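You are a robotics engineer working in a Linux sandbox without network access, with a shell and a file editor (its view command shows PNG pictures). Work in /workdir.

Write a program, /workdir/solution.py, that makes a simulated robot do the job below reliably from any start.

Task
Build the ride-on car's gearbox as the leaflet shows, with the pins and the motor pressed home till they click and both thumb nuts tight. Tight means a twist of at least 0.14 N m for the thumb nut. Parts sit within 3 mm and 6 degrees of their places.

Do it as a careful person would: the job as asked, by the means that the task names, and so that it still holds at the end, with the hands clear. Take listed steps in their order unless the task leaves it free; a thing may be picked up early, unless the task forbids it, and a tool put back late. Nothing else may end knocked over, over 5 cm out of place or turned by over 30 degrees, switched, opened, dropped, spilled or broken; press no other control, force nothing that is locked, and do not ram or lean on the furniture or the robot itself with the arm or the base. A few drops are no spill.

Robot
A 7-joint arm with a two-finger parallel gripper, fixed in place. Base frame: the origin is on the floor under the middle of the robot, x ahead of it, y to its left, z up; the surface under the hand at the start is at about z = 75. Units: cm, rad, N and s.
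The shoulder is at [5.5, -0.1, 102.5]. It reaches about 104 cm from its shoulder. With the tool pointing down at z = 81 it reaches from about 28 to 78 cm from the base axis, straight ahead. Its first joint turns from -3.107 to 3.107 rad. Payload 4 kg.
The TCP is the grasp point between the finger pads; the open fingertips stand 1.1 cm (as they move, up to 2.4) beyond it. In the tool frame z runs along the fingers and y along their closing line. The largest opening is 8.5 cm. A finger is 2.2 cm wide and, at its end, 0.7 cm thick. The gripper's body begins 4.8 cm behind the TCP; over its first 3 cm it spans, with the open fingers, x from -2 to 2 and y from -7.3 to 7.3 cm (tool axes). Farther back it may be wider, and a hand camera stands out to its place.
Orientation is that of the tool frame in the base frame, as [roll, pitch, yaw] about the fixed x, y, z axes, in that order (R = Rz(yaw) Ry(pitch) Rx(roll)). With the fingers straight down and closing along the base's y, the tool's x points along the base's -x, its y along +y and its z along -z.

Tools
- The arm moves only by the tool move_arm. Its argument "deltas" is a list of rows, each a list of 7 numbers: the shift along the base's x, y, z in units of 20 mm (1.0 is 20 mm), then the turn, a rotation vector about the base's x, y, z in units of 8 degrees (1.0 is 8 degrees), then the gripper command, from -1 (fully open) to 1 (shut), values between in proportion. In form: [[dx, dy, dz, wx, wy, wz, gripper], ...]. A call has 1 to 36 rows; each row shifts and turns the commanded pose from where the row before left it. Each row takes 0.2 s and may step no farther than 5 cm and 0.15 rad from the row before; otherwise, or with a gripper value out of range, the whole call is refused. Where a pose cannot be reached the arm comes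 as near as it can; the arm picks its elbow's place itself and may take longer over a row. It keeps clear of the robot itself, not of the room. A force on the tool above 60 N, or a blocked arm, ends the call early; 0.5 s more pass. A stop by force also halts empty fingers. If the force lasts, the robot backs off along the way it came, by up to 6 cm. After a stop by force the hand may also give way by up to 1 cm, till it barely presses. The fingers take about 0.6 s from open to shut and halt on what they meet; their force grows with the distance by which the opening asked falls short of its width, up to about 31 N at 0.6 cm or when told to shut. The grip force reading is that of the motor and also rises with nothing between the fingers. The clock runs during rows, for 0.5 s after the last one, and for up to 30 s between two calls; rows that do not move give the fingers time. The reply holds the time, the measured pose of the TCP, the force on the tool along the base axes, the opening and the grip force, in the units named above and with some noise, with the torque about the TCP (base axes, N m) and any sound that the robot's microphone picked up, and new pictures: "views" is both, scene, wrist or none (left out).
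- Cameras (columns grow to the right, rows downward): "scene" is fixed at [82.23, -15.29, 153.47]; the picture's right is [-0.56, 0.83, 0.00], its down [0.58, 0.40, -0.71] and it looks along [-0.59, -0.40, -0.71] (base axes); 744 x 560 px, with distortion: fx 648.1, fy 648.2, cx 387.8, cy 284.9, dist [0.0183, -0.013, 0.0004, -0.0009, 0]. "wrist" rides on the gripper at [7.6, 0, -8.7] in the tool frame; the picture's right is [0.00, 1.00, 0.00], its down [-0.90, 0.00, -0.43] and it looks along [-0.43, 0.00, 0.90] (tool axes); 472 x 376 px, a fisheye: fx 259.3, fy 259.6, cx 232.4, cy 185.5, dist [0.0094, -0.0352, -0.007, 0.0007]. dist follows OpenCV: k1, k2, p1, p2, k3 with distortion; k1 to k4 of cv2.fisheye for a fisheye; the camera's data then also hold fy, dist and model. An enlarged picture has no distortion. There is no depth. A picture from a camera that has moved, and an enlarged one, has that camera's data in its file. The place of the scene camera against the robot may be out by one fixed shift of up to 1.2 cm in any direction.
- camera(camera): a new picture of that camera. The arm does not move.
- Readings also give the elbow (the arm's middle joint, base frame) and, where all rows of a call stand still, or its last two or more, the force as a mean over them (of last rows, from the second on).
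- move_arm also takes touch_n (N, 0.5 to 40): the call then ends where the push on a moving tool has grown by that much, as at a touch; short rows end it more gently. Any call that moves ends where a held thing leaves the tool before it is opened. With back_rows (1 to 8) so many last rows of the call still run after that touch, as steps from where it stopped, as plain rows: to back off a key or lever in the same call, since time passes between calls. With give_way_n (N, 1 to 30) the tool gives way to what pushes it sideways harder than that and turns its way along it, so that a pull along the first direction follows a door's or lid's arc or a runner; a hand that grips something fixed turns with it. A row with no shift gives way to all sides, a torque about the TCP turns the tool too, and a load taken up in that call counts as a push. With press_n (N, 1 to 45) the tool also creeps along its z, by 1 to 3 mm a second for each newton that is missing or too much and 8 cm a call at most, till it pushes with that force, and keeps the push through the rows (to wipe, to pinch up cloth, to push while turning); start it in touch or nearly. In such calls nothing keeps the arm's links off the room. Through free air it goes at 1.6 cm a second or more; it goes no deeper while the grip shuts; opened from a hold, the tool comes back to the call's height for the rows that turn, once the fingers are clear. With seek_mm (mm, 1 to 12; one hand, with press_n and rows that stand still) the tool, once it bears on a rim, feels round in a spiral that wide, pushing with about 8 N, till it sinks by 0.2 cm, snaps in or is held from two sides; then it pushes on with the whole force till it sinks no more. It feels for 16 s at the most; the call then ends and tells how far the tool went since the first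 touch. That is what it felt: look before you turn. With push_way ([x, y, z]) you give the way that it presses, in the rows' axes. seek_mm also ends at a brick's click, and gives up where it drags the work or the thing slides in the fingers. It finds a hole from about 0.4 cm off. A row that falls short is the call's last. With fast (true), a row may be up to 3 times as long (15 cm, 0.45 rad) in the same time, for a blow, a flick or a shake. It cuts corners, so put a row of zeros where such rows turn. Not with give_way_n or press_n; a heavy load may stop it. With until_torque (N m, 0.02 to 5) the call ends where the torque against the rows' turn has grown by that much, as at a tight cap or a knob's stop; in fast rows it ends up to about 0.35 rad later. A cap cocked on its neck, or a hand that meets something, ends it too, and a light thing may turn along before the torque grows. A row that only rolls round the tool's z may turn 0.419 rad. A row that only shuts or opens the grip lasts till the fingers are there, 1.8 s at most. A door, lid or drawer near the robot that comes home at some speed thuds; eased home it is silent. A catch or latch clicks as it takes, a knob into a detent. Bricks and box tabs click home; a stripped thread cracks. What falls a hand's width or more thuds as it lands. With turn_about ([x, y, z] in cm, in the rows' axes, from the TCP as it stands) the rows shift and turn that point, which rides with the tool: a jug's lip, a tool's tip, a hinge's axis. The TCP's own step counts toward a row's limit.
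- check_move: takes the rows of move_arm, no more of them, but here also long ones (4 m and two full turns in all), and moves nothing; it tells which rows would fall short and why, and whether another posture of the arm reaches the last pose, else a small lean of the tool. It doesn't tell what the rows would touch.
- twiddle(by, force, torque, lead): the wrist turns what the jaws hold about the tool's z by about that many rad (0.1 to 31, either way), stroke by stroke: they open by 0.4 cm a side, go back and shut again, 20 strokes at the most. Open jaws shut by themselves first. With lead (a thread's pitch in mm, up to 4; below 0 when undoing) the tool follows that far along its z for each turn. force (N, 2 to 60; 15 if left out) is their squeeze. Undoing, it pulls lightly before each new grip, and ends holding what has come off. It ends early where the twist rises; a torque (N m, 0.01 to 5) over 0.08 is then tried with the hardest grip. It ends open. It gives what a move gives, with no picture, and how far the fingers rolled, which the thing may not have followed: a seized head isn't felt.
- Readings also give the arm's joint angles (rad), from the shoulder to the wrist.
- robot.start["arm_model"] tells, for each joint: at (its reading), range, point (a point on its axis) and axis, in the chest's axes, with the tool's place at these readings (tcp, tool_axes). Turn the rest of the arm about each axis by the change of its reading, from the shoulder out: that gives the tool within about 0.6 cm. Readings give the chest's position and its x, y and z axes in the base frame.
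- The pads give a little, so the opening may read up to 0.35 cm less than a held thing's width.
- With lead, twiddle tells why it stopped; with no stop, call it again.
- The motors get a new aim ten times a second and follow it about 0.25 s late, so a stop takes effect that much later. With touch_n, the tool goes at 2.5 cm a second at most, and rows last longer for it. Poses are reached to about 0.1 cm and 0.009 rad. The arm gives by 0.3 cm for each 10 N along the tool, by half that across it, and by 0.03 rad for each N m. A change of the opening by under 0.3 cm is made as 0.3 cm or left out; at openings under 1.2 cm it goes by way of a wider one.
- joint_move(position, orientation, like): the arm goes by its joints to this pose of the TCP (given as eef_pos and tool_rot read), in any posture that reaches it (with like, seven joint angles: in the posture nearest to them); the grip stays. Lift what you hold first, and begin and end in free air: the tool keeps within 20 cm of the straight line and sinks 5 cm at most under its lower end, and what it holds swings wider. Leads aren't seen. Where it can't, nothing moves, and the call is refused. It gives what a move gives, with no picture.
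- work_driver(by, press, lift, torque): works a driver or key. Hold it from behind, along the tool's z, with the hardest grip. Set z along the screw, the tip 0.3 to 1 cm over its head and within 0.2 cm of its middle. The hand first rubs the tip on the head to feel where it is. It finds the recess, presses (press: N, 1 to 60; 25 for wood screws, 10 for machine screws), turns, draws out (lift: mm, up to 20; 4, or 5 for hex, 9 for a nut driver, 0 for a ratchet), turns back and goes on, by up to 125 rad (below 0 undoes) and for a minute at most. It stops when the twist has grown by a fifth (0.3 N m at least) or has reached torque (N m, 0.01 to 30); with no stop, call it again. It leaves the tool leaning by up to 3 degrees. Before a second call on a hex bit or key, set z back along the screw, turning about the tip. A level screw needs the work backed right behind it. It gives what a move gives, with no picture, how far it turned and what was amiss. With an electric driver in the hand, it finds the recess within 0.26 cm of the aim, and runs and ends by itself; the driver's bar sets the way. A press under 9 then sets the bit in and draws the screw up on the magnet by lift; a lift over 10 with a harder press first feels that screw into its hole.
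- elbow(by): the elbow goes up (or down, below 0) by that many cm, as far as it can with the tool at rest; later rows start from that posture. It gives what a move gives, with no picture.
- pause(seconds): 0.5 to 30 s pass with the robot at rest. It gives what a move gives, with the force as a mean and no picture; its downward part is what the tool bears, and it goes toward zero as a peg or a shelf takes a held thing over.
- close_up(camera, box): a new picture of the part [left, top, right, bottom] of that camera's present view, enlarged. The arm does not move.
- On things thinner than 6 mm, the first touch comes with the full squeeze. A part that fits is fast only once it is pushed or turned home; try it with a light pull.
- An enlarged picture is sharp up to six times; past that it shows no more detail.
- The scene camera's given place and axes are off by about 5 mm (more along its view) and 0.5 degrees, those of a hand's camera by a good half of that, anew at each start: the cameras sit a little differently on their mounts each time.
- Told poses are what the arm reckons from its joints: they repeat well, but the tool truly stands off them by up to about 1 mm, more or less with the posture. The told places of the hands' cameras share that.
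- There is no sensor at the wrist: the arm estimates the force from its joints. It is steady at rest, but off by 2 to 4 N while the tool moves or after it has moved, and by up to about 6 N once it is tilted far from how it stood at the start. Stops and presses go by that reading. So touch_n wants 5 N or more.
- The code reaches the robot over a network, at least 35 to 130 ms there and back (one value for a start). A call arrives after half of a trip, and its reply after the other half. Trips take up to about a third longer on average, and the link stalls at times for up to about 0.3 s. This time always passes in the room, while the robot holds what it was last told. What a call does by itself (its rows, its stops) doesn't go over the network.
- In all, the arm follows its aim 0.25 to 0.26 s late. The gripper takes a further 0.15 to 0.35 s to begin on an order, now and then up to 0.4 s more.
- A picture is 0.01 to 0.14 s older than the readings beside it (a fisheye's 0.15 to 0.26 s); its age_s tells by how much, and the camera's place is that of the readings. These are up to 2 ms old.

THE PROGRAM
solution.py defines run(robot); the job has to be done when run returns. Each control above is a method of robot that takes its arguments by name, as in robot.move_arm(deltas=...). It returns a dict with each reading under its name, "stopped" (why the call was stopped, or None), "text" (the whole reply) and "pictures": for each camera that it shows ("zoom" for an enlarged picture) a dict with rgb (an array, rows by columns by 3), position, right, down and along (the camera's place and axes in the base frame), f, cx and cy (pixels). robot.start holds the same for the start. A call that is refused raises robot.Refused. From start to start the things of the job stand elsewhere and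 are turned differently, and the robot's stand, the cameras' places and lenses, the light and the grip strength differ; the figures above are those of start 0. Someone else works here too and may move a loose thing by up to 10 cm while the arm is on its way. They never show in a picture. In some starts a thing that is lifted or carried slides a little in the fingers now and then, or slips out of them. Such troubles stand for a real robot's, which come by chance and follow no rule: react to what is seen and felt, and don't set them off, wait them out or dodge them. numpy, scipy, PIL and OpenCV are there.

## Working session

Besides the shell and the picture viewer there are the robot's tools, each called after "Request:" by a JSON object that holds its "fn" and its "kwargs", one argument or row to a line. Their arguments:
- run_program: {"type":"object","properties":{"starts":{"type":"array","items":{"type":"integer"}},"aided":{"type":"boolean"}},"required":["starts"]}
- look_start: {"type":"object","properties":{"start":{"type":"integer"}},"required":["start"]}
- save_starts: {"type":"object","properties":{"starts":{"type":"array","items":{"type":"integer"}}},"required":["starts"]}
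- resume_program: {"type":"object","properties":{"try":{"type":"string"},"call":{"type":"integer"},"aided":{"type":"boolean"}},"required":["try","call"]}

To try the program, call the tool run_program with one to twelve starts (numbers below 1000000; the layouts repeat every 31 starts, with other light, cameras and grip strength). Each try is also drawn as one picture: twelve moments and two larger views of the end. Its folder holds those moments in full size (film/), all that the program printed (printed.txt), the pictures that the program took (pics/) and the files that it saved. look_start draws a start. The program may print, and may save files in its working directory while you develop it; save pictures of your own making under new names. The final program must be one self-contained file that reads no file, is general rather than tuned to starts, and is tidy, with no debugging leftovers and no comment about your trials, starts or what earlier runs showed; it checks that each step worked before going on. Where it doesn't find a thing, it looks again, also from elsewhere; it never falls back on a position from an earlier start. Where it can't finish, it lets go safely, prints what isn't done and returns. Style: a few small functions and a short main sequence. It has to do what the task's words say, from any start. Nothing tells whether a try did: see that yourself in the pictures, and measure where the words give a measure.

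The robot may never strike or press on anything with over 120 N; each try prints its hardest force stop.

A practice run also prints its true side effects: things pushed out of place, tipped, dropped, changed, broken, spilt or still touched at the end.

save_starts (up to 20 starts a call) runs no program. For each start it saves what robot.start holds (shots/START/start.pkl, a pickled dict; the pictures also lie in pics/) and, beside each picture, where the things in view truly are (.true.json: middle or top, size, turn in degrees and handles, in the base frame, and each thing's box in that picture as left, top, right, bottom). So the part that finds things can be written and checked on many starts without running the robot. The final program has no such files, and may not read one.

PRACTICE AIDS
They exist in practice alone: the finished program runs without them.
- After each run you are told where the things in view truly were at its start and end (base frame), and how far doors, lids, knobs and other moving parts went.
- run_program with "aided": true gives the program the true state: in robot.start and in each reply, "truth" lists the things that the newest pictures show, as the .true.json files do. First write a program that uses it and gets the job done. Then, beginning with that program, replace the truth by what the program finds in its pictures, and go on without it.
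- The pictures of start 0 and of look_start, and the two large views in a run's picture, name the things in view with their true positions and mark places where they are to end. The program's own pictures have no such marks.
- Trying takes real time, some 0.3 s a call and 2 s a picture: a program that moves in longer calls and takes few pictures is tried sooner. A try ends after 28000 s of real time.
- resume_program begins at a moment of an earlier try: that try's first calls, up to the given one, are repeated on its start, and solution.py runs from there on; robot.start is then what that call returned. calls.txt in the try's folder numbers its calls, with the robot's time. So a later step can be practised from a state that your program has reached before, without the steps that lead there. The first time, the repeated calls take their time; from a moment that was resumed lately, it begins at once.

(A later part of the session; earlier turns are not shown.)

```bash
cd /workdir; cat dev/src/2_vision.py
```

```text
# ---------------------------------------------------------------- matching models to pictures

# Spreads: how far a pose may be off, as three shifts and three turns.
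LOOSE = (1, 1, 1, .3, .3, .3)
LEVEL = (1, 1, .03, .001, .001, .1)
FIXED = (.08, .08, .03, .002, .002, .004)
STANDING = (.12, .12, .04, .01, .01, .01)
IN_HAND = (.15, .04, .12, .008, .03, .008)
SCENE_SHIFT = (.15, .15, .05, .0002, .0002, .0002)
STILL = (1e-4,) * 6
FOUND = .55     # the agreement at which a thing counts as seen


def visible(points, eye, placed):
    """Which points none of the placed shapes hides from the eye."""
    seen = np.ones(len(points), bool)
    for shape, place in placed:
        local, lens = apply(inv(place), points), point(inv(place), eye)
        rays = (lens - local) / norm(lens - local, axis=1)[:, None]
        near = seen & (norm(np.cross(shape.centre - local, rays), axis=1) < shape.radius)
        if near.any():
            seen[near] = ~shape.hides(local[near], lens)
    return seen


class Camera:
    """A camera's error: its pose is the true one in the frame of the told one."""

    def __init__(self):
        self.pose, self.wood = np.eye(4), np.array(WOOD)


class View:
    """An enlarged picture, with the camera and the hand as they stood."""

    def __init__(self, picture, camera, tool, opening):
        self.picture, self.camera, self.tool = picture, camera, tool
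        axes = np.c_[picture['right'], picture['down'], picture['along']]
        self.told = pose(picture['position'], Rotation.from_matrix(axes).as_rotvec())
        self.hand = Body('hand', hand_shape(round(min(opening, 8.5), 1)), place=tool)
        self.log = np.log(picture['rgb'].astype(np.float32) + 8)
        self.size = np.array(self.log.shape[1::-1])

    @property
    def pose(self):
        return self.told @ self.camera.pose

    def project(self, points):
        """The pixels of points, and the centimetres that a pixel spans there."""
        local, picture = apply(inv(self.pose), np.atleast_2d(points)), self.picture
        scale = np.maximum(local[:, 2], 1) / picture['f']
        return local[:, :2] / scale[:, None] + [picture['cx'], picture['cy']], scale

    def covers(self, pixels, margin=3):
        return ((pixels > margin) & (pixels < self.size - 1 - margin)).all(-1)

    def edges(self, shape, place, others):
        """A placed shape's edge points that show here, with their normals in the picture."""
        eye = point(inv(place), self.pose[:3, 3])
        local = shape.edges(eye)
        local = local[~shape.hides(local[:, :3], eye)]
        points = apply(place, local[:, :3])
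        pixels, _ = self.project(points)
        tangents = self.project(apply(place, local[:, :3] + .01 * local[:, 3:]))[0] - pixels
        normals = tangents[:, ::-1] * [1, -1] / (norm(tangents, axis=1)[:, None] + 1e-9)
        placed = [(body.shape, body.where(self.tool)) for body in (self.hand, *others)]
        shown = (self.covers(pixels) & visible(points, self.pose[:3, 3], placed)
                 & (self.hand.distance(points) > .07))
        return local[shown, :3], normals[shown]


def chroma(log):
    return np.stack([log[..., 0] - log[..., 1], log[..., 2] - log[..., 1], log.mean(-1)], -1)


def likeness(log, colour, camera):
    """How much each pixel is like a colour, from 0 to 1."""
    misses = (chroma(log) - camera.wood - colour.mean) / colour.spread
    return np.exp(-.5 * np.sum(misses ** 2, -1)).astype(np.float32)


def sample(image, pixels):
    x, y = np.moveaxis(pixels, -1, 0).astype(np.float32)
    return cv2.remap(image, x, y, cv2.INTER_LINEAR, borderMode=cv2.BORDER_REPLICATE)


class Patch:
    """A part of a picture at a shape's grain, on which poses of that shape are scored."""
    WAYS = 12

    def __init__(self, view, shape, centre, reach, others):
        (middle,), (scale,) = view.project(centre)
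        self.view, self.shape, self.others = view, shape, others
        self.grain = max(shape.grain, scale)
        self.step, self.slack = self.grain / scale, int(1.3 * reach / self.grain) + 1
        cells = np.arange(2 * (int(1.25 * shape.radius / self.grain) + self.slack) + 7)
        self.corner = middle - cells.mean() * self.step
        pixels = self.corner + self.step * np.stack(np.meshgrid(cells, cells), -1)
        log = sample(cv2.GaussianBlur(view.log, (0, 0), max(.7, self.step / 2)), pixels)
        inside = view.covers(pixels, 1)
        self.colour = likeness(log, shape.colour, view.camera) * inside if shape.colour else None
        dy, dx = np.gradient(log, axis=(0, 1))
        slopes = np.array([norm(dx * np.cos(a) + dy * np.sin(a), axis=2) for a in circle(self.WAYS) / 2])
        steepest = slopes.max(0) + 1e-6
        lines = (slopes / steepest) ** 8 * steepest ** 2 / (steepest ** 2 + .03 ** 2) * inside
        lines = np.array([cv2.GaussianBlur(line, (0, 0), .9) for line in lines], np.float32)
        self.lines = sliding_window_view(lines - lines.mean(0), (2 * self.slack + 1,) * 2, (1, 2))

    def cells(self, points):
        return np.round((self.view.project(points)[0] - self.corner) / self.step).astype(np.int32)

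    def edge_scores(self, place):
        """For each shown edge point, how well it lies on a line, at each shift of the picture."""
        local, normals = self.view.edges(self.shape, place, self.others)
        x, y = np.clip(self.cells(apply(place, local)) - self.slack, 0, self.lines.shape[1] - 1).T
        ways = np.round(np.arctan2(normals[:, 1], normals[:, 0]) / np.pi * self.WAYS).astype(int)
        return self.lines[ways % self.WAYS, y, x]

    def colour_scores(self, place):
        """The shape's colour inside its outline less that just outside, at each shift."""
        whole, paint = np.zeros((2, *self.colour.shape), np.uint8)
        for painted, hull in self.shape.hulls:
            corners = cv2.convexHull(self.cells(apply(place, hull)))
            for mask in (whole, paint)[:1 + painted]:
                cv2.fillConvexPoly(mask, corners, 1)
        band = cv2.dilate(whole, np.ones((7, 7))) - whole
        kernel = np.float32(paint / (paint.sum() + 1) - band / (band.sum() + 1))
        inner = slice(self.slack, -self.slack)
        return cv2.matchTemplate(self.colour.astype(np.float32), kernel[inner, inner], cv2.TM_CCORR)

    def scores(self, place):
        edges = self.edge_scores(place)
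        scores = 3 * (edges - .05).sum(0) / (len(edges) / 2 + .3 * len(self.shape.rims) + 20)
        return scores if self.colour is None else scores + .5 * self.colour_scores(place)

    def score(self, place):
        return self.scores(place)[self.slack, self.slack]


def match_edges(view, body, others, reach):
    """A body's edge points and their normals, with the pixels of the edges found near them."""
    place = body.where(view.tool)
    local, normals = view.edges(body.shape, place, others)
    if not len(local):
        return local, normals, normals
    pixels, scale = view.project(apply(place, local))
    span = max(2, reach / scale.mean())
    steps = np.linspace(-span, span, 25)
    image = cv2.GaussianBlur(view.log, (0, 0), max(.9, span / 7))
    profiles = sample(image, pixels[:, None] + steps[:, None] * normals[:, None])
    slopes = norm(np.gradient(profiles, axis=1), axis=2)
    left, middle, right = slopes[:, :-2], slopes[:, 1:-1], slopes[:, 2:]
    peaks = (middle > left) & (middle >= right) & (middle > .006)
    best = np.argmax(peaks * np.sqrt(middle) * np.exp(-(steps[1:-1] / span) ** 2), 1)
    rows = np.arange(len(best))
    exact = steps[1:-1] + span / 24 * (left - right) / np.minimum(left - 2 * middle + right, -1e-9)
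    found = peaks[rows, best]
    return local[found], normals[found], (pixels + exact[rows, best, None] * normals)[found]


def match_whole(view, body, others, reach):
    """The same, from the shift of the picture at which the whole body fits best."""
    place = body.where(view.tool)
    local, normals = view.edges(body.shape, place, others)
    patch = Patch(view, body.shape, point(place, body.shape.centre), reach, others)
    shift = np.array(cv2.minMaxLoc(np.float32(patch.scores(place)))[3]) - patch.slack
    return local, normals, view.project(apply(place, local))[0] + shift * patch.step


def edge_equations(view, body, match, free, tolerance):
    """Weighted misses of matched edge points, and their derivatives by the free poses."""
    local, normals, targets = match
    place, camera = body.where(view.tool), view.pose
    points = apply(place, local)
    pixels, scale = view.project(points)
    misses = np.sum((targets - pixels) * normals, 1) * scale
    seen = apply(inv(camera), points)
    slopes = np.c_[normals, -np.sum(normals * seen[:, :2], 1) / seen[:, 2]] @ camera[:3, :3].T
    rows = np.zeros((len(points), len(free), 6))
    for thing, sign, frame, origin in ((body, 1, body.frame(view.tool), place),
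                                       (view.camera, -1, view.told, camera)):
        if thing in free:
            moments = np.cross(points - origin[:3, 3], slopes)
            rows[:, free.index(thing)] = sign * np.c_[slopes @ frame[:3, :3], moments @ frame[:3, :3]]
    variance = (.015 ** 2 + (.3 * scale) ** 2) * max(1, len(points) / 12)
    weights = (variance * (1 + (misses / tolerance) ** 2) ** 2) ** -.5
    return np.c_[rows.reshape(len(points), 6 * len(free)), misses] * weights[:, None]


def fit(views, spreads, world, jump=0, reaches=(.25, .15, .1, .07, .05, .05)):
    """Moves bodies and cameras, each within its spread, till the edges lie on the pictures'."""
    free = list(spreads)
    starts, firmness = [thing.pose for thing in free], 1 / np.concatenate(list(spreads.values()))
    pairs = [(view, body) for view in views for body in free if isinstance(body, Body)]
    for match, reach in [(match_whole, jump)] * (jump > 0) + [(match_edges, r) for r in reaches]:
        matches = [match(view, body, [b for b in world if b is not body], reach) for view, body in pairs]
        for _ in range(4):
            strain = np.concatenate([difference(s, thing.pose) for s, thing in zip(starts, free)])
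            system = np.concatenate(
                [np.c_[np.diag(firmness), -strain * firmness]]
                + [edge_equations(*pair, found, free, reach / 2) for pair, found in zip(pairs, matches)])
            steps = np.linalg.lstsq(system[:, :-1], system[:, -1], rcond=None)[0]
            for thing, step in zip(free, steps.reshape(-1, 6)):
                thing.pose = nudged(thing.pose, step)


def agreement(views, body, world):
    """How well the pictures bear out a body's pose."""
    others, scores = [b for b in world if b is not body], []
    for view in views:
        place = body.where(view.tool)
        scores.append(Patch(view, body.shape, point(place, body.shape.centre), 0, others).score(place))
    return np.mean(scores)


def search(views, body, world, guesses, reach, rise=0, spread=LOOSE, axes=np.eye(3)):
    """Puts a body at the best pose near one of the guesses and tells how well that agrees.

    The guesses are shifted by up to reach along the first two axes, and by up to rise along the third.
    """
    shape, others = body.shape, [b for b in world if b is not body]
    centre = point(guesses, shape.centre).mean(0)
    patches = [Patch(view, shape, centre, np.hypot(reach, rise) + 1, others) for view in views]
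    grain = min(patch.grain for patch in patches)
    level = np.arange(-reach, reach + 1e-6, grain * 1.3)
    shifts = grid(level, level, np.linspace(-rise, rise, 2 * round(rise / grain / 3) + 1)) @ axes.T
    cells = [np.clip(p.cells(centre + shifts) - p.cells(centre) + p.slack, 0, 2 * p.slack).T for p in patches]
    peaks = []
    for guess in guesses:
        total = sum(patch.scores(guess)[y, x] for patch, (x, y) in zip(patches, cells))
        peaks.append((total.max(), pose(shifts[total.argmax()]) @ guess))
    tried, results = [], []
    for _, place in sorted(peaks, key=lambda peak: -peak[0]):
        axis = place[:3, 2 if shape.symmetric else 0]
        if len(tried) < 5 and all(axis @ other < .9 for other in tried):
            tried.append(axis)
            body.pose = inv(body.frame(views[0].tool)) @ place
            fit(views, {body: spread}, world, reaches=grain * np.array([3, 2, 1.5, 1, .7]))
            results.append((np.mean([patch.score(body.where(views[0].tool)) for patch in patches]), body.pose))
    score, body.pose = max(results, key=lambda result: result[0])
    return score


def straighten(views, body, world):
    """Stands a body upright if the pictures bear that out about as well as its lean."""
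    leaning, score = body.pose, agreement(views, body, world)
    top = pose(point(leaning, body.shape.hull[:, 2].max() * Z))
    body.pose = top @ pose(turn=swing(leaning[:3, 2], Z)) @ inv(top) @ leaning
    fit(views, {body: (.3, .3, .3, .002, .002, .05)}, world)
    if agreement(views, body, world) < .93 * score:
        body.pose = leaning


def resting_poses(shape, spot):
    """The ways in which a shape may lie with its middle over a spot on the board or the table."""
    if shape.symmetric:
        tilts = np.radians([12, 25, 38, 52, 66, 78, 90, 105, 120, 135, 150, 165])
        turns = [about(Y, np.array([0, np.pi]))] + [
            about(Z, circle(round(22 * np.sin(angle)) + 2)) @ about(Y, angle) for angle in tilts]
    else:
        turns = [about(Z, circle(60))]
    turns = np.concatenate(turns)
    places = np.r_[spot[:2], 0] - point(turns, shape.centre)
    places[:, 2] = BOARD_Z - BOARD_THICKNESS / 2 - apply(turns, shape.hull)[..., 2].min(1)
    return pose(places) @ turns


def colour_spots(view, shape, frame, extent, count):
    """Where the picture has patches of a shape's colour and size, on a plane of the frame."""
    cell, size = .2, min(shape.radius, 5)
    xs, ys = (np.arange(low, high, cell) for low, high in extent)
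    points = apply(frame, grid(xs, ys, [shape.centre[2]]))
    pixels = view.project(points)[0].reshape(len(xs), len(ys), 2)
    image = likeness(cv2.GaussianBlur(view.log, (0, 0), 1), shape.colour, view.camera)
    plane = sample(image, pixels) * np.float32(view.covers(pixels))
    blobs = (cv2.GaussianBlur(plane, (0, 0), .5 * size / cell)
             - cv2.GaussianBlur(plane, (0, 0), 1.5 * size / cell))
    blobs = (blobs * (blobs == cv2.dilate(blobs, np.ones((15, 15))))).ravel()
    return [(blobs[i], points[i]) for i in np.argsort(-blobs)[:count] if blobs[i] > .04]
```

```bash
cd /workdir; cat dev/src/3_arm.py
```

```text
# ---------------------------------------------------------------- the arm

SHOULDER = np.array([6, 0, 102.5])
UPPER_ARM, FOREARM, HAND = 42.08, 31.44, 30.95
LENS = np.array([7.63, 0, -8.68])
LENS_POSE = pose(LENS) @ about(Y, -.4448) @ about(Z, np.pi / 2)
SAFE_Z = BOARD_Z + 8.4      # above the studs and all that stands on the board
GIVE = .06                  # cm for each N with which the tool bears down
ROOM = 3.0                  # a gap this wide counts as free


def wrist_of(tools):
    return point(tools, (0, 0, -HAND)) - SHOULDER


def heading_of(vectors):
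    return np.arctan2(vectors[..., 1], vectors[..., 0])


def strain(tools):
    """How awkward tool poses are for the arm with its elbow up; infinite out of reach."""
    wrist = wrist_of(tools)
    span = norm(wrist, axis=-1)
    cosine = (span ** 2 + FOREARM ** 2 - UPPER_ARM ** 2) / (2 * span * FOREARM)
    slope = np.arccos(wrist[..., 2] / span) + np.arccos(np.clip(cosine, -1, 1))
    hand = inv(about(Z, heading_of(wrist)) @ about(Y, slope)) @ tools
    roll = np.arctan(hand[..., 1, 2] / (hand[..., 0, 2] + 1e-9))
    hand = about(Z, -roll) @ hand
    bend = np.arctan2(hand[..., 0, 2], hand[..., 2, 2])
    twist = heading_of(-(about(Y, -bend) @ hand)[..., 0])
    reached = ((span > 26.3) & (span < 71.7) & (abs(bend) < 1.9) & (abs(twist) < 2.7)
               & (norm((tools[..., :3, 3] - SHOULDER)[..., :2], axis=-1) > 20))
    cost = .05 * twist ** 4 / 4 + .4 * roll ** 2 + 2 * np.maximum(.35 - bend, 0) + .2 * np.maximum(span - 68, 0)
    return np.where(reached, cost, np.inf)


def posture(tool):
    """A tool pose as position, lean, and twist against the arm's heading."""
    lean = swing(-Z, tool[:3, 2])
    twist = heading_of((pose(turn=-lean) @ tool)[:, 0]) - heading_of(wrist_of(tool))
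    return np.r_[tool[:3, 3], lean, (twist + np.pi) % (2 * np.pi) - np.pi]


def tools_at(postures):
    """The tool poses of postures, drawn in or pushed out to where the arm reaches."""
    tools = pose(postures[:, :3], postures[:, 3:6]) @ DOWN
    wrist = wrist_of(tools)
    flat, rise = norm(wrist[:, :2], axis=1), wrist[:, 2]
    wanted = np.clip(flat, np.sqrt(np.maximum(26 ** 2 - rise ** 2, 225)), np.sqrt(72 ** 2 - rise ** 2))
    tools[:, :2, 3] += wrist[:, :2] * (wanted / flat - 1)[:, None]
    return tools @ about(Z, -heading_of(wrist) - postures[:, 6])


def eased(change, step):
    """Fractions of a move that starts and ends gently, in rows of about step at the most."""
    rows = int(1.5 * max(norm(change[:3]) / step, norm(change[3:]) / .13)) + 1
    return (1 - np.cos(np.linspace(0, np.pi, rows + 1)[1:, None])) / 2


def leg(start, end):
    return start + eased(end - start, 3.5) * (end - start)


def clearance(points, tools, bodies):
    """For each tool pose, the least gap between points that ride with it and the bodies."""
    cloud = apply(tools, points)
    gaps = np.full(cloud.shape[:-1], ROOM)
    for body in bodies:
        near = norm(cloud - body.centre, axis=-1) < body.shape.radius + ROOM
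        gaps[near] = np.minimum(gaps[near], body.distance(cloud[near]))
    return gaps.min(-1)


def crowding(gaps, least=.1):
    return np.where(gaps > least, .3 / np.maximum(gaps, least) - .3 / ROOM, np.inf)


class Arm:
    """The robot, with the pose that it was last told, what it holds and its cameras."""

    def __init__(self, robot):
        self.robot, self.lenses = robot, robot.start['pictures']
        self.cameras = {'wrist': Camera(), 'scene': Camera()}
        self.load, self.opening, self.clicked = None, 8.5, False
        self.read(robot.start)
        self.aim = self.tool

    def read(self, reply):
        self.reply, self.width = reply, reply['grip_width']
        self.tool = pose(reply['eef_pos'], Rotation.from_euler('xyz', reply['tool_rot']).as_rotvec())
        self.clicked |= 'snap' in reply['text']

    @property
    def lag(self):
        """How far the tool stands above where it was told to go."""
        return self.tool[2, 3] - self.aim[2, 3]

    @property
    def bearing(self):
        """The force with which the tool bears down, by how much the arm gives."""
        return self.lag / GIVE

    def call(self, control, **arguments):
        """Uses a control that moves the arm by itself; tells why it stopped."""
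        self.read(getattr(self.robot, control)(**arguments))
        self.aim = self.tool
        return self.reply['stopped'] or ''

    def follow(self, path, hold=1, **options):
        """Goes through tool poses; tells whether a touch ended the move early."""
        steps, last = [], self.aim
        for target in list(path) + [path[-1]] * hold:
            change, last = difference(last, target), target
            count = int(max(norm(change[:3]) / 4.8, norm(change[3:]) / .145)) + 1
            steps += [change / count] * count
        for first in range(0, len(steps), 36):
            rows = [[*(step[:3] / 2), *np.degrees(step[3:] / 8), 1 - self.opening / 4.25]
                    for step in steps[first:first + 36]]
            self.read(self.robot.move_arm(deltas=np.array(rows).tolist(), **options))
            if self.reply['stopped']:
                break
        stopped = self.reply['stopped'] or ''
        self.aim = self.tool if stopped else last
        if self.load and self.width < .2:
            self.let_go()
            raise Setback('it slipped out of the fingers')
        if stopped and 'as much as was ask' not in stopped:
            raise Setback(stopped)
        return bool(stopped)

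    def glide(self, target, step=1.0, **options):
        """Goes straight to a pose."""
        change = difference(self.aim, target)
        return self.follow([nudged(self.aim, part * change) for part in eased(change, step)], **options)

    def grip(self, opening):
        self.opening = min(opening, 8.5)
        self.follow([self.aim], hold=2)

    def let_go(self):
        self.load.pose, self.load.held, self.load = self.load.where(self.tool), False, None

    def outline(self):
        """Points on the hand and on what it holds, in the tool frame."""
        points = hand_shape(round(min(max(self.width, self.opening), 8.5), 1)).skin
        return np.r_[points, apply(self.load.pose, self.load.shape.skin)] if self.load else points

    def travel(self, target, obstacles):
        """Goes to a pose: straight if it is close by, else up, over the things on the board and down."""
        if norm(difference(self.aim, target) * [1, 1, 0, 8, 8, 8]) < 1:
            self.glide(target)
        else:
            self.follow([*self.route(target, obstacles), target])
        if norm(difference(self.tool, target) * np.repeat([1, 15], 3)) > .6:
            self.aim = self.tool
            raise Setback('the arm did not get there')

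    def route(self, target, obstacles):
        start, end, points = posture(self.aim), posture(target), self.outline()
        start[6] += 2 * np.pi * round((self.reply['joint angles'][6] - start[6]) / (2 * np.pi))
        routes = []
        for extra, power in ((0, 1), (0, 3), (0, .4), (8, 1), (8, 3), (8, .4), (18, 1)):
            parts = np.r_[[[0]], eased(end - start, 3.5)]
            over = start + (end - start) * parts ** np.repeat([1, power], [3, 4])
            lowest = apply(tools_at(over), points)[..., 2].min(1)
            over[:, 2] += np.maximum(SAFE_Z + extra - lowest, 0)
            routes.append((clearance(points, tools_at(over), obstacles).min(), over))
            if routes[-1][0] > 1:
                break
        over = max(routes, key=lambda route: route[0])[1]
        return tools_at(np.r_[leg(start, over[0]), over[1:], leg(over[-1], end)])

    def settle(self, target, local):
        """Goes to a pose, and repeats small moves till a point of the tool frame is right over its place."""
        wanted = point(target, local)
        for attempt in range(8):
            self.glide(target, step=.4)
            miss = (wanted - point(self.tool, local)) * [1, 1, 0]
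            if norm(miss) < .025 + .004 * attempt:
                return
            target = pose(.6 * miss) @ target

    def eye(self, name, tool):
        """The true pose of a camera."""
        lens = self.lenses[name]
        axes = Rotation.from_matrix(np.c_[lens['right'], lens['down'], lens['along']]).as_rotvec()
        return (tool @ LENS_POSE if name == 'wrist' else pose(lens['position'], axes)) @ self.cameras[name].pose

    def zoom(self, name, target, half):
        """An enlarged picture round a point, in a list that is empty if the camera does not cover it."""
        lens, local = self.lenses[name], point(inv(self.eye(name, self.tool)), target)
        off_axis = np.arctan2(norm(local[:2]), local[2])
        spread = off_axis if name == 'wrist' else np.tan(min(off_axis, 1.5))
        pixel = [lens['cx'], lens['cy']] + lens['f'] * spread * local[:2] / (norm(local[:2]) + 1e-9)
        size, half = lens['rgb'].shape[1::-1], max(20, lens['f'] * np.arctan(half / norm(local)))
        low, high = np.clip(pixel - half, 0, size), np.clip(pixel + half, 0, size)
        if (high - low).min() < 25:
            return []
        picture = self.robot.close_up(camera=name, box=np.r_[low, high].astype(int).tolist())['pictures']['zoom']
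        return [View(picture, self.cameras[name], self.tool, self.width)]
```

```bash
cd /workdir; sed -n 1,330p dev/src/4_job.py
```

```text
# ---------------------------------------------------------------- the things of the job

# A part starts to go in with its origin at the mouth, a point of the base. It is measured at
# the height hover, has caught at the depth bite, for which it may take some force, and is
# home at the depth travel.
Seat = namedtuple('Seat', 'base mouth travel bite hover force', defaults=(.3, .7, 5))
Grasp = namedtuple('Grasp', 'tool width cost')

PLAY = 1.3      # how much wider than a part the fingers open
MISSES = [(0, 0)] * 3 + [(r * np.cos(a), r * np.sin(a)) for r, a in grid([.1, .18], 2 * circle(5))]


class Cell:
    """The arm and what is known of the things round it."""

    def __init__(self, robot):
        self.arm = Arm(robot)
        self.board, self.fittings = Body('board', BOARD), Body('fittings', FITTINGS)
        self.case, self.leaflet = Body('case', CASE), Body('leaflet', LEAFLET)
        self.pins = [Body(f'pin {n + 1}', PIN, Seat(self.case, boss, boss[2] - .3, .3, 1.3, 14))
                     for n, boss in enumerate(BOSSES)]
        gears = [Body(name, shape, Seat(pin, (0, 0, 5.2), 5.5 - boss[2]))
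                 for (name, shape), pin, boss in zip(GEARS.items(), self.pins, BOSSES)]
        cover = Body('cover', COVER, Seat(self.case, (0, 0, 3.68), 1.55, .4))
        nuts = [Body(f'thumb nut {n + 1}', NUT, Seat(self.case, (*stud, 7.1), 1.2))
                for n, stud in enumerate(STUDS)]
        motor = Body('motor', MOTOR, Seat(cover, (*MOTOR_AXIS, 3.77), 1.85, 1.0, 1.4))
        self.parts = [*self.pins, *gears, cover, *nuts, motor]
        self.to_do = list(self.parts)

    @property
    def world(self):
        return [body for body in (self.board, self.fittings, self.case, self.leaflet, *self.parts)
                if body.pose is not None]

    def obstacles(self, *but):
        return [body for body in self.world if not body.held and body not in but]

    def go(self, target):
        self.arm.travel(target, self.obstacles())


def mouth_of(part):
    return point(part.seat.base.pose, part.seat.mouth)


def depth_of(part, tool):
    return mouth_of(part)[2] - part.where(tool)[2, 3]


def engaged(part):
    """Whether a part that is not held stands in its seat, if not yet home."""
    return (norm((part.pose[:3, 3] - mouth_of(part))[:2]) < .3 and tilt(part.pose) < .1
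            and part.seat.bite - .15 < depth_of(part, None) < part.seat.travel + .4)


def at_home(part):
    return engaged(part) and depth_of(part, None) > part.seat.travel - .22


# ---------------------------------------------------------------- finding things

def viewpoints(target, distance, twists, leans):
    """Tool poses from which the wrist camera sees a point, clear above the fingers."""
    twist, lean = grid(twists, leans).T
    turns = about(Z, heading_of(target - SHOULDER)) @ about(Y, -lean) @ about(Z, twist) @ DOWN
    return pose(target - point(turns, LENS + distance * np.array([-.2, 0, .98]))) @ turns


def look(cell, target, distance, half, sides=(0,), twists=np.arange(-2, 2.1, .5), slant=0):
    """Wrist pictures of a point, taken about from above and from places side by side."""
    tools = viewpoints(target, distance, twists, np.arange(-.6, 1, .1))
    stations = tools[:, None] @ pose(np.multiply.outer(sides, Y))
    rays = tools[:, :3, :3] @ [-.2, 0, .98]
    outward = np.arcsin(rays[:, :2] @ (target - SHOULDER)[:2] / norm((target - SHOULDER)[:2]))
    gaps = clearance(cell.arm.outline(), stations, cell.obstacles())
    cost = (strain(stations) + crowding(gaps, 1)).max(1) + 4 * (outward - slant) ** 2 + .1 * abs(
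        np.array([posture(tool)[6] for tool in tools]))
    if not np.isfinite(cost.min()):
        raise Setback('there is no place to look from')
    views = []
    for station in stations[cost.argmin()]:
        cell.go(station)
        views += cell.arm.zoom('wrist', target, half)
    return views


def spot_case(cell):
    """Finds the case roughly in the scene camera's picture."""
    arm, case = cell.arm, cell.case
    view, = arm.zoom('scene', point(arm.eye('scene', None), 100 * Z), 200)
    results = [(0, None)]
    for _, spot in colour_spots(view, CASE, pose(BOARD_Z * Z), ((-40, 80), (-80, 80)), 10):
        if 28 < norm((spot - SHOULDER)[:2]) < 72:
            guesses = raised(resting_poses(CASE, spot), BOARD_THICKNESS / 2)
            results.append((search([view], case, [], guesses, 4, spread=LEVEL), case.pose))
    score, case.pose = max(results, key=lambda result: result[0])
    return score > FOUND / 2


def measure_case(cell):
    """Measures the case, and with it the wrist camera's error, from four sides."""
    case, centre = cell.case, cell.case.centre - 2 * Z
    views = look(cell, centre, 30, 13, twists=[0])
    if search(views, case, [], case.pose @ about(Z, circle(2)), 3, spread=LEVEL) < FOUND:
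        return False
    centre = case.centre - 2 * Z
    for twist, distance, slant in ((-1.6, 22, 0), (1.6, 22, 0), (0, 22, -.35)):
        views += look(cell, centre, distance, 10.5, twists=[twist], slant=slant)
    fit(views, {case: LEVEL, views[0].camera: (.3, .3, .3, .01, .01, .01)}, [case], jump=1.2)
    return agreement(views, case, [case]) > FOUND


def find_case(cell):
    """Finds the case; where the arm may hide it, swings the arm aside and looks again."""
    arm, start = cell.arm, posture(cell.arm.tool)
    arm.call('elbow', by=30)
    for turn in (.7, -.7, 0):
        if spot_case(cell) and measure_case(cell):
            cell.board.pose = cell.fittings.pose = cell.case.pose
            return
        cell.case.pose = None
        heading = heading_of(start[:3] - SHOULDER) + turn
        cell.go(about(Z, heading) @ pose((38, 0, 108)) @ DOWN)
    raise Setback('the case was not found')


def overview(cell, shift=0):
    """Wrist pictures that cover the board and its surroundings."""
    stations = apply(cell.board.pose, grid(np.array([-33, -11, 11, 33]) + shift, [2], [0]))
    return [view for station in stations for view in look(cell, station, 42, 25)]


def measure_bench(cell, views):
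    """Measures the board, its colour, the scene camera's error and the leaflet."""
    arm, board = cell.arm, cell.board
    fit(views, {board: (.3, .3, .01, .001, .001, .02)}, cell.world, reaches=(.5, .3, .2))
    cell.fittings.pose = board.pose
    scene = arm.zoom('scene', board.pose[:3, 3], 45)
    wood = apply(board.pose, grid(np.arange(-30, 30), np.arange(-12, 12), [0]))
    for group in (views, scene):
        colours = [sample(view.log, view.project(wood)[0][None])[0, view.covers(view.project(wood)[0])]
                   for view in group]
        group[0].camera.wood = np.median(chroma(np.concatenate(colours)), 0)
    fit(scene + arm.zoom('scene', cell.case.centre, 11),
        {cell.case: STILL, scene[0].camera: (.8, .8, .8, .01, .01, .01)}, cell.world, jump=2.5)
    guess = board.pose @ pose((16, 17.5, -BOARD_THICKNESS), (1.067, 0, 0))
    cell.leaflet.pose = guess
    search(scene + views, cell.leaflet, cell.world, guess[None], 14, spread=(3, 3, .3, .05, .02, .05))


def examine(cell, part, views, spot, reach):
    """Searches pictures for a part near a spot, on the bench or on top of the gearbox."""
    guesses, rise = resting_poses(part.shape, spot), 1.0
    if (abs(point(inv(cell.case.pose), spot)[:2]) < (10.5, 6)).all():
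        guesses, rise = raised(guesses, 4), 4.2
    return search(views, part, cell.world, guesses, reach, rise)


def taken(cell, part):
    """Whether another part of the same kind is known to be there."""
    return any(norm(body.centre - part.centre) < 1 for body in cell.obstacles(part) if body.shape is part.shape)


def survey(cell, views, parts, wrong=()):
    """Finds loose parts roughly, by colour and then by shape, away from spots that proved wrong."""
    for part in parts:
        part.pose = None
    for part in parts:
        spots, results = list(wrong), [(FOUND / 2, None)]
        spots += [body.centre for body in cell.world if body.shape is part.shape]
        blobs = [blob for view in views for blob in colour_spots(
            view, part.shape, cell.board.pose, ((-48, 48), (-24, 26)), 4)]
        for strength, spot in sorted(blobs, key=lambda blob: -blob[0]):
            fresh = all(norm((spot - other)[:2]) > max(2, part.shape.radius) for other in spots)
            if fresh and len(results) < 5 and max(score for score, _ in results) < 1.2 + 2 * strength:
                spots.append(spot)
                near = sorted(views, key=lambda view: norm(view.project(spot)[0] - view.size / 2))[:2]
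                near = [view for view in near if view.covers(view.project(spot)[0], 0).all()]
                score = examine(cell, part, near, spot, 2 + part.shape.radius / 3)
                results.append((0 if taken(cell, part) else score + 2 * strength, part.pose))
        part.pose = max(results, key=lambda result: result[0])[1]


def inspect(cell, part):
    """Measures a part from close by; tells whether it is still about where it was."""
    spot, size = part.centre, part.shape.radius
    views = look(cell, spot, 21 + size / 2, size + 2.5, sides=(-5, 5), slant=.25)
    if examine(cell, part, views, spot, 2) < FOUND or taken(cell, part):
        return False
    fit(views, {part: (.3, .3, .3, .1, .1, .1)}, cell.world, reaches=(.1, .07, .05, .05))
    if tilt(part.pose) < .2:
        straighten(views, part, cell.world)
    return True


def find(cell, part):
    """Finds a part where it was last seen, or else anywhere round the board."""
    if part.pose is not None and inspect(cell, part):
        return
    for shift in (0, 6):
        part.pose, wrong = None, []
        views = overview(cell, shift)
        for _ in range(3):
            survey(cell, views, [part], wrong)
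            if part.pose is None:
                break
            wrong.append(part.centre)
            if inspect(cell, part):
                return
    part.pose = None
    raise Setback('it was not found')


# ---------------------------------------------------------------- choosing grasps

def pad_fit(handle, leans):
    """Shifts of the pads against a handle's middle, and for each lean how poorly they hold it."""
    across, depth = grid(np.arange(-.8, .81, .2), np.arange(-.4, 1.6, .05)).T
    length = handle.high - handle.low
    line = np.linspace(-length / 2, length / 2, 40)[:, None, None]
    x, z = line * np.sin(leans)[:, None] - across, -line * np.cos(leans)[:, None] - depth
    held = np.mean((abs(x) < 1.08) & (z < 0) & (z > -3.7), 0)
    cost = 3 * (1 - held) + .6 * abs(across) + .5 * abs(depth - length / 2)
    return np.c_[across, 0 * across, depth - fingertip(handle.width)], np.where(held * length > .22, cost, np.inf)


def grasps(cell, part):
    """The grasps, as tool poses in the part's frame, that the arm can make where it lies."""
    leans, found = np.radians(np.arange(-144, 145, 6)), []
    for handle in part.shape.handles:
        shifts, pad_cost = pad_fit(handle, leans)
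        tips = np.concatenate([grid([-1.1, 0, 1.1], [-half - .7, -half, half, half + .7], [fingertip(handle.width)])
                               for half in (handle.width / 2 + .1, (handle.width + PLAY) / 2)])
        middle = pose((handle.x, handle.y, (handle.low + handle.high) / 2))
        frames = middle @ about(Z, handle.headings)[:, None] @ DOWN @ about(Y, leans)
        slant = np.pi - tilt(part.pose @ frames)
        usable = (slant < 1.1) & np.isfinite(strain(part.pose @ frames))
        for heading, lean in zip(*np.nonzero(usable)):
            tools = frames[heading, lean] @ pose(shifts)
            cost = np.where(clearance(tips[12:], part.pose @ tools, [part]) > .13, pad_cost[lean], np.inf)
            cost[clearance(tips, part.pose @ tools, [cell.board]) < .1] = np.inf
            found.append(Grasp(tools[cost.argmin()], handle.width, cost.min() + handle.cost
                               + 2.5 * abs(leans[lean]) + .6 * slant[heading, lean] ** 2))
    return [grasp for grasp in found if np.isfinite(grasp.cost)]


def approach_cost(cell, part, grasp):
    """What it costs to come in to a grasp and to lift the part from there."""
    hand, tool = hand_shape(round(min(grasp.width + PLAY, 8.5), 1)).skin, part.pose @ grasp.tool
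    tools = np.r_[tool @ pose(np.outer([0, -2, -4], Z)), [raised(tool, 3)]]
    gaps = clearance(hand, tools, cell.obstacles(part, cell.board))
    body = clearance(hand[hand[:, 2] < -1.5], tools[:1], [part, cell.board])
    return (strain(tools) + crowding(np.minimum(gaps, body - .3))).max()


def best_seating(cell, part, held, width):
    """The cost and the turn about the upright of the best way to bring a held part home."""
    turns = about(Z, circle(24) if part.shape.symmetric else circle(1))
    homes = pose(mouth_of(part) - part.seat.travel * Z - cell.case.pose[:3, 3]) @ cell.case.pose @ turns
    tools, hand = homes @ inv(held), hand_shape(round(min(width + .8, 8.5), 1)).skin
    gaps = np.minimum(*clearance(hand, raised(tools, [[0], [2]]), cell.obstacles(part)))
    scene = cell.arm.eye('scene', None)[:3, 3] - mouth_of(part)
    facing = np.cos(heading_of(tools[:, :3, 0]) - heading_of(scene))
    cost = strain(raised(tools, [[0], [8]])).max(0) + crowding(gaps) + .8 * np.maximum(facing + .4, 0)
    return cost.min(), turns[cost.argmin()]


def choose_grasp(cell, part):
    """The best grasp from which the part can go in, else the best to set it down anew with."""
    options = []
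    for grasp in sorted(grasps(cell, part), key=lambda grasp: grasp.cost):
        if options and grasp.cost > min(cost for cost, _ in options):
            break
        cost = grasp.cost + approach_cost(cell, part, grasp)
        if np.isfinite(cost):
            options.append((cost + min(best_seating(cell, part, inv(grasp.tool), grasp.width)[0], 6), grasp))
    if not options:
        raise Setback('the hand cannot get at it')
    return min(options, key=lambda option: option[0])[1]


# ---------------------------------------------------------------- handling

def pick(cell, part):
    """Takes a part, after a last look at whether it is still there."""
    arm, grasp = cell.arm, choose_grasp(cell, part)
    arm.opening = min(grasp.width + PLAY, 8.5)
    cell.go(part.pose @ grasp.tool @ pose(-4 * Z))
    views = arm.zoom('wrist', part.centre, part.shape.radius + 1)
    fit(views, {part: (.15, .15, .04, .01, .01, .01)}, cell.world)
    if agreement(views, part, cell.world) < FOUND * .7:
        raise Setback('it is no longer there')
    target = part.pose @ grasp.tool
    arm.glide(target, step=.45, touch_n=7)
    if norm(arm.tool[:3, 3] - target[:3, 3]) > .3:
        raise Setback('the fingers met something')
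    arm.grip(0)
    if abs(arm.width - grasp.width) > .3:
        raise Setback('the fingers missed it')
    slip = (inv(arm.tool) @ target)[:3, 3] * [1, 0, 1]
    part.pose, part.held, arm.load = pose(slip) @ inv(grasp.tool), True, part
    arm.glide(raised(arm.aim, 3))


def release(arm, rise):
    """Opens the fingers a little and draws the hand back."""
    arm.glide(raised(arm.aim, arm.lag), hold=0)
    if arm.load:
        arm.let_go()
    arm.grip(arm.width + .8)
    arm.glide(arm.aim @ pose(-rise * Z))


def free_spot(cell, part):
    """A place on the board with room round it, at an easy reach."""
    spots = apply(cell.board.pose, grid(np.arange(-27, 28, 1.5), np.arange(-7, 10, 1.5), [.5]))
    room = np.min([body.distance(spots) for body in cell.obstacles(part, cell.board)], 0)
    reach = norm((spots - SHOULDER)[:, :2], axis=1)
    return spots[np.argmax(np.minimum(room, part.shape.radius + 4) - .1 * abs(reach - 55))] - .5 * Z


def set_down(cell, part):
    """Puts a held part on a free spot, as nearly upright as the hand can lean."""
    arm, spot = cell.arm, free_spot(cell, part)
    upright = np.arctan2(-part.pose[0, 2], -part.pose[2, 2])
    heading, lean = grid(circle(24), np.clip(upright, -1.1, 1.1) * np.linspace(.6, 1, 11)).T
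    turns = about(Z, heading) @ DOWN @ about(Y, lean)
    places = spot - point(turns @ part.pose, part.shape.centre)
    places[:, 2] = spot[2] - apply(turns @ part.pose, part.shape.hull)[..., 2].min(1)
```

```bash
cd /workdir; sed -n 331,700p dev/src/4_job.py
```

```text
    tools, hand = pose(places) @ turns, hand_shape(round(min(arm.width + .8, 8.5), 1)).skin
    gaps = np.minimum(clearance(np.r_[hand, arm.outline()], tools, cell.obstacles(cell.board)),
                      clearance(hand[hand[:, 2] < -1.5], tools, [cell.board]) - .3)
    cost = strain(raised(tools, [[0], [6]])).max(0) + crowding(gaps) + 6 * tilt(tools @ part.pose)
    if not np.isfinite(cost.min()):
        raise Setback('there is no room to set it down')
    cell.go(raised(tools[cost.argmin()], 1.5))
    arm.glide(raised(arm.aim, -1.7), step=.25, touch_n=5)
    release(arm, 4)


def seating_pose(cell, part, turn, depth, offset=(0, 0)):
    """The tool pose that has a held part at some depth in its seat."""
    place = cell.case.pose @ turn
    place[:3, 3] = mouth_of(part) + [*offset, -depth]
    return place @ inv(part.pose)


def sight_seat(cell, part, turn):
    """Carries a held part to where the wrist camera sees its seat past it, and measures the seat."""
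    arm, mouth = cell.arm, mouth_of(part)
    tool = seating_pose(cell, part, turn, mouth[2] - SAFE_Z)
    marks = mouth + (.4 + part.shape.radius / 3) * about(Z, circle(8))[:, :3, 0]
    hand = hand_shape(round(arm.width, 1))
    for back, way in grid([0, 2, 3.5, 5, 7, 10, 13], np.radians([180, 90, -90])):
        heading = heading_of(tool[:3, 0]) + way
        station = pose(back * np.array([np.cos(heading), np.sin(heading), 0])) @ tool
        seen = visible(marks, point(station, LENS), [(hand, station), (part.shape, station @ part.pose)])
        if seen.all() and np.isfinite(strain(station)):
            break
    cell.go(station)
    views = arm.zoom('wrist', mouth, part.shape.radius + 1.5)
    fit(views, {part.seat.base: spread_of(part.seat.base)}, cell.world)
    measure_hold(cell, part, arm.zoom('wrist', point(part.where(arm.tool), part.shape.centre), part.shape.radius + 1.2))
    return views


def measure_hold(cell, part, views):
    """Measures how a part sits in the fingers; it may have slid or swung between the pads."""
    tool = cell.arm.tool
    fit(views, {part: IN_HAND}, cell.world)
    held, score = part.pose, agreement(views, part, cell.world)
    pads = pose((fingertip(cell.arm.width) - .6) * Z)
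    guesses = tool @ pads @ about(Y, np.linspace(-.5, .5, 15)) @ inv(pads) @ held
    if search(views, part, cell.world, guesses, 1.2, spread=IN_HAND, axes=tool[:3, [0, 2, 1]]) < 1.25 * score:
        part.pose = held


def scene_view(cell, target, half):
    """The scene camera's picture round a point at the case, unless the arm hides the case."""
    views, camera = cell.arm.zoom('scene', target, half), cell.arm.cameras['scene']
    before = camera.pose
    fit(views, {cell.case: STILL, camera: SCENE_SHIFT}, cell.world)
    if views and agreement(views, cell.case, cell.world) > .1:
        return views
    camera.pose = before
    return []


def spread_of(base):
    return STANDING if base.shape is PIN else FIXED


def measure_gap(cell, part, seat_views):
    """Measures a held part against its seat just below it, with both cameras."""
    arm, base = cell.arm, part.seat.base
    centre, size = point(part.where(arm.tool), part.shape.centre), part.shape.radius + 1.2
    views = arm.zoom('wrist', centre, size) + scene_view(cell, centre - Z, size + 1.5)
    measure_hold(cell, part, views)
    fit(seat_views + views, {part: IN_HAND, cell.case: FIXED, base: spread_of(base),
                             arm.cameras['scene']: SCENE_SHIFT}, cell.world)


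def dragging(cell, part):
    """Whether the case has come up with a part that was drawn back from its seat."""
    case, mouth = cell.case, mouth_of(part)
    views, resting = cell.arm.zoom('wrist', mouth, 7) + cell.arm.zoom('scene', mouth, 7), case.pose
    fit(views, {case: (.2, .2, .3, .05, .05, .02)}, cell.world, reaches=(.5, .4, .25, .15, .1))
    rise, case.pose = point(case.pose @ inv(resting), mouth)[2] - mouth[2], resting
    return rise > .25


def push(arm, part, depth, force):
    """Lowers a held part in small steps till it is that deep, bears that force or clicks."""
    while depth_of(part, arm.tool) < depth and arm.bearing < force and not arm.clicked:
        arm.follow([raised(arm.aim, -.13)])
    return depth_of(part, arm.tool)


def enter(cell, part, turn):
    """Brings a held part into the mouth of its seat, measuring anew after each miss."""
    arm, seat = cell.arm, part.seat
    seat_views = sight_seat(cell, part, turn)
    for offset in MISSES:
        cell.go(seating_pose(cell, part, turn, -seat.hover))
        measure_gap(cell, part, seat_views)
        arm.settle(seating_pose(cell, part, turn, -seat.hover, offset), part.pose[:3, 3])
        if push(arm, part, seat.bite, seat.force) >= seat.bite or arm.clicked:
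            return
        arm.glide(raised(arm.aim, arm.lag + .55), step=.3)
        if dragging(cell, part):
            arm.glide(raised(arm.aim, -.55), step=.3)
            return
    raise Setback('it does not go in')


def slide_home(arm, part, depth):
    """Lowers a held part to a depth, turning it to and fro where teeth stand on teeth."""
    arm.glide(raised(arm.aim, min(0, depth_of(part, arm.aim) - depth + 1)), step=.3, touch_n=6)
    for sweep in (.35, -.7, .7, -.7, .9, -1.1, 0):
        if push(arm, part, depth + .05, 6) > depth - .15 or not sweep:
            return
        arm.glide(raised(arm.aim, arm.lag - .15), hold=0)
        axis = pose(part.where(arm.aim)[:3, 3])
        arm.follow(axis @ about(Z, np.linspace(0, sweep, int(abs(sweep) / .06))) @ inv(axis) @ arm.aim)


def check(cell, part):
    """Measures a part that was just let go, from where the hand is."""
    arm, base, size = cell.arm, part.seat.base, part.shape.radius + 1.5
    views = arm.zoom('wrist', part.centre, size) + scene_view(cell, part.centre, size + 1.5)
    fit(views, {part: (.15, .15, .3, .02, .02, .02), cell.case: FIXED, base: spread_of(base),
                arm.cameras['scene']: SCENE_SHIFT}, cell.world)
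    if agreement(views[:1], part, cell.world) < FOUND * .6 or not engaged(part):
        raise Setback('it does not stand in its seat')


def insert(cell, part, turn):
    arm, seat = cell.arm, part.seat
    enter(cell, part, turn)
    if part.shape is not PIN:
        slide_home(arm, part, seat.travel - (.55 if part.shape is NUT else .15 if part.shape is MOTOR else 0))
    if part.shape in (PIN, MOTOR):
        push(arm, part, seat.travel + .3, 18)
    release(arm, 4.5)
    part.pose[2, 3] = max(part.pose[2, 3], mouth_of(part)[2] - seat.travel)
    check(cell, part)


def stand_over(cell, part, height, opening):
    """Brings the fingertips straight down over a part's axis, to some height above its foot."""
    arm = cell.arm
    tools = pose(point(part.pose, height * Z) + fingertip(opening) * Z) @ about(Z, circle(24)) @ DOWN
    gaps = clearance(hand_shape(opening).skin, tools, cell.obstacles(part))
    twists = np.array([posture(tool)[6] for tool in tools])
    target = tools[np.argmin(strain(tools) - 3 * np.minimum(gaps, 1) + abs(twists))]
    arm.opening = opening
    cell.go(raised(target, 2.5))
    arm.settle(raised(target, 1), (0, 0, 0))
    arm.glide(raised(arm.aim, -1), step=.25, touch_n=7)


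def press_home(cell, part):
    """Presses a part that has not yet clicked with the shut fingertips."""
    arm = cell.arm
    left = part.seat.travel - depth_of(part, None)
    stand_over(cell, part, part.shape.hull[:, 2].max() + .3, 0)
    floor = arm.tool[2, 3] - left - .9
    while arm.tool[2, 3] > floor and arm.bearing < 28 and not arm.clicked:
        arm.follow([raised(arm.aim, -.13)])
    arm.glide(raised(arm.tool, 4))
    part.pose = raised(part.pose, -left) if arm.clicked else part.pose
    check(cell, part)
    if not arm.clicked:
        raise Setback('it has not clicked')


def tighten(cell, nut):
    """Runs a thumb nut down its stud till the twist reaches 0.2 N m."""
    arm = cell.arm
    stand_over(cell, nut, .55, 3.2)
    for _ in range(8):
        stopped = arm.call('twiddle', by=31, force=15, torque=.2, lead=.8)
        if stopped:
            break
    arm.opening = arm.width
    arm.glide(raised(arm.aim, 4))
    nut.pose[2, 3] = mouth_of(nut)[2] - nut.seat.travel
    check(cell, nut)
    if 'torque asked for' not in stopped:
        raise Setback('it is not tight')


def attempt(cell, part):
    """One go at a part; tells whether it is home."""
    find(cell, part)
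    if not (at_home(part) or engaged(part) and part.shape in (PIN, NUT, MOTOR)):
        pick(cell, part)
        cost, turn = best_seating(cell, part, part.pose, cell.arm.width)
        if not np.isfinite(cost):
            return False
        cell.arm.clicked = False
        insert(cell, part, turn)
    if part.shape is NUT:
        tighten(cell, part)
    elif part.shape in (PIN, MOTOR) and not cell.arm.clicked:
        press_home(cell, part)
    return at_home(part)


def clear_hand(cell):
    """Sets down what the hand holds, and draws the hand up."""
    arm = cell.arm
    for _ in range(3):
        try:
            if arm.load:
                set_down(cell, arm.load)
            else:
                release(arm, 0)
                cell.go(raised(arm.aim, max(0, SAFE_Z + 6 - arm.aim[2, 3])))
            return
        except Setback as setback:
            print(f'clearing the hand: {setback}')


def install(cell, part):
    cell.arm.clicked = False
    for _ in range(7):
        try:
            if attempt(cell, part):
                return
        except Setback as setback:
            print(f'{part.name}: {setback}')
        clear_hand(cell)
    raise Setback(f'the {part.name} is not in place')


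def prepare(cell):
    find_case(cell)
    views = overview(cell)
    measure_bench(cell, views)
    for pin, hole in zip(cell.pins, RACK):
        pin.pose = cell.board.pose @ pose((*hole, 0))
    survey(cell, views, [part for part in cell.parts if part.shape.colour])


def run(robot):
    cell = Cell(robot)
    try:
        prepare(cell)
        while cell.to_do:
            install(cell, cell.to_do[0])
            cell.to_do.pop(0)
    except (Setback, robot.Refused) as setback:
        print(f'Stopped: {setback}. Not done:', ', '.join(part.name for part in cell.to_do))
    clear_hand(cell)
```

```bash
cd /workdir; cat dev/build.py; cat dev/sub.py; ls dev runs | head -80
```

```text
import sys,glob
src=''.join(open(f).read() for f in sorted(glob.glob('/workdir/dev/src/*.py')))
open('/workdir/dev/clean.py','w').write(src)
opt=dict(a.split('=') for a in sys.argv[1:] if '=' in a)
if 'final' not in sys.argv: src+='\nOPT = %r\n'%opt+open('/workdir/dev/hooks.py').read()+(open('/workdir/dev/'+opt['extra']).read() if 'extra' in opt else '')
open('/workdir/solution.py','w').write(src); compile(src,'s','exec')
V='/workdir/dev/src/2_vision.py'; M='/workdir/dev/src/1_models.py'; A='/workdir/dev/src/3_arm.py'; J='/workdir/dev/src/4_job.py'; H='/workdir/dev/hooks.py'
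def sub(f,a,b):
    s=open(f).read(); assert s.count(a)==1,(f,a,s.count(a)); open(f,'w').write(s.replace(a,b))
def func(f,name,new):
    "replace a top-level def/class (or an indented method if new starts with spaces)"
    import re
    s=open(f).read(); ind=re.match(' *',new).group()
    m=re.search(r'^%s(def|class) %s\b.*?(?=^ {0,%d}[^\s)]|\Z)'%(ind,name,len(ind)),s[:],re.S|re.M) 
    i=m.start(); rest=s[i:].split('\n'); n=1
    while n<len(rest) and (not rest[n].strip() or rest[n].startswith(ind+' ')): n+=1
    while not rest[n-1].strip(): n-=1
    tail='\n'.join(rest[n:])
    s=s[:i]+(new.rstrip('\n')+'\n'+tail if new.strip() else tail.lstrip('\n')); open(f,'w').write(s)
dev:
build.py
clean.py
e1.py
e2.py
e3.py
e4.py
e5.py
e6.py
e7.py
g_case.py
g_cover.py
g_cover2.py
g_fix.py
g_parts.py
geo.py
he14.pkl
hooks.py
lg.sh
lib0.py
mont.py
off.py
src
sub.py
t_spot.py
x_pin.py
x_pin2.py
x_settle.py

runs:
002_start1
004_start0
005_start0
006_start13
006_start14
006_start19
006_start8
007_start14
008_start14
009_start14
010_start0
010_start14
011_start107
011_start14
011_start45
011_start76
012_start14
013_start14
014_start14
015_start14
016_start14
```

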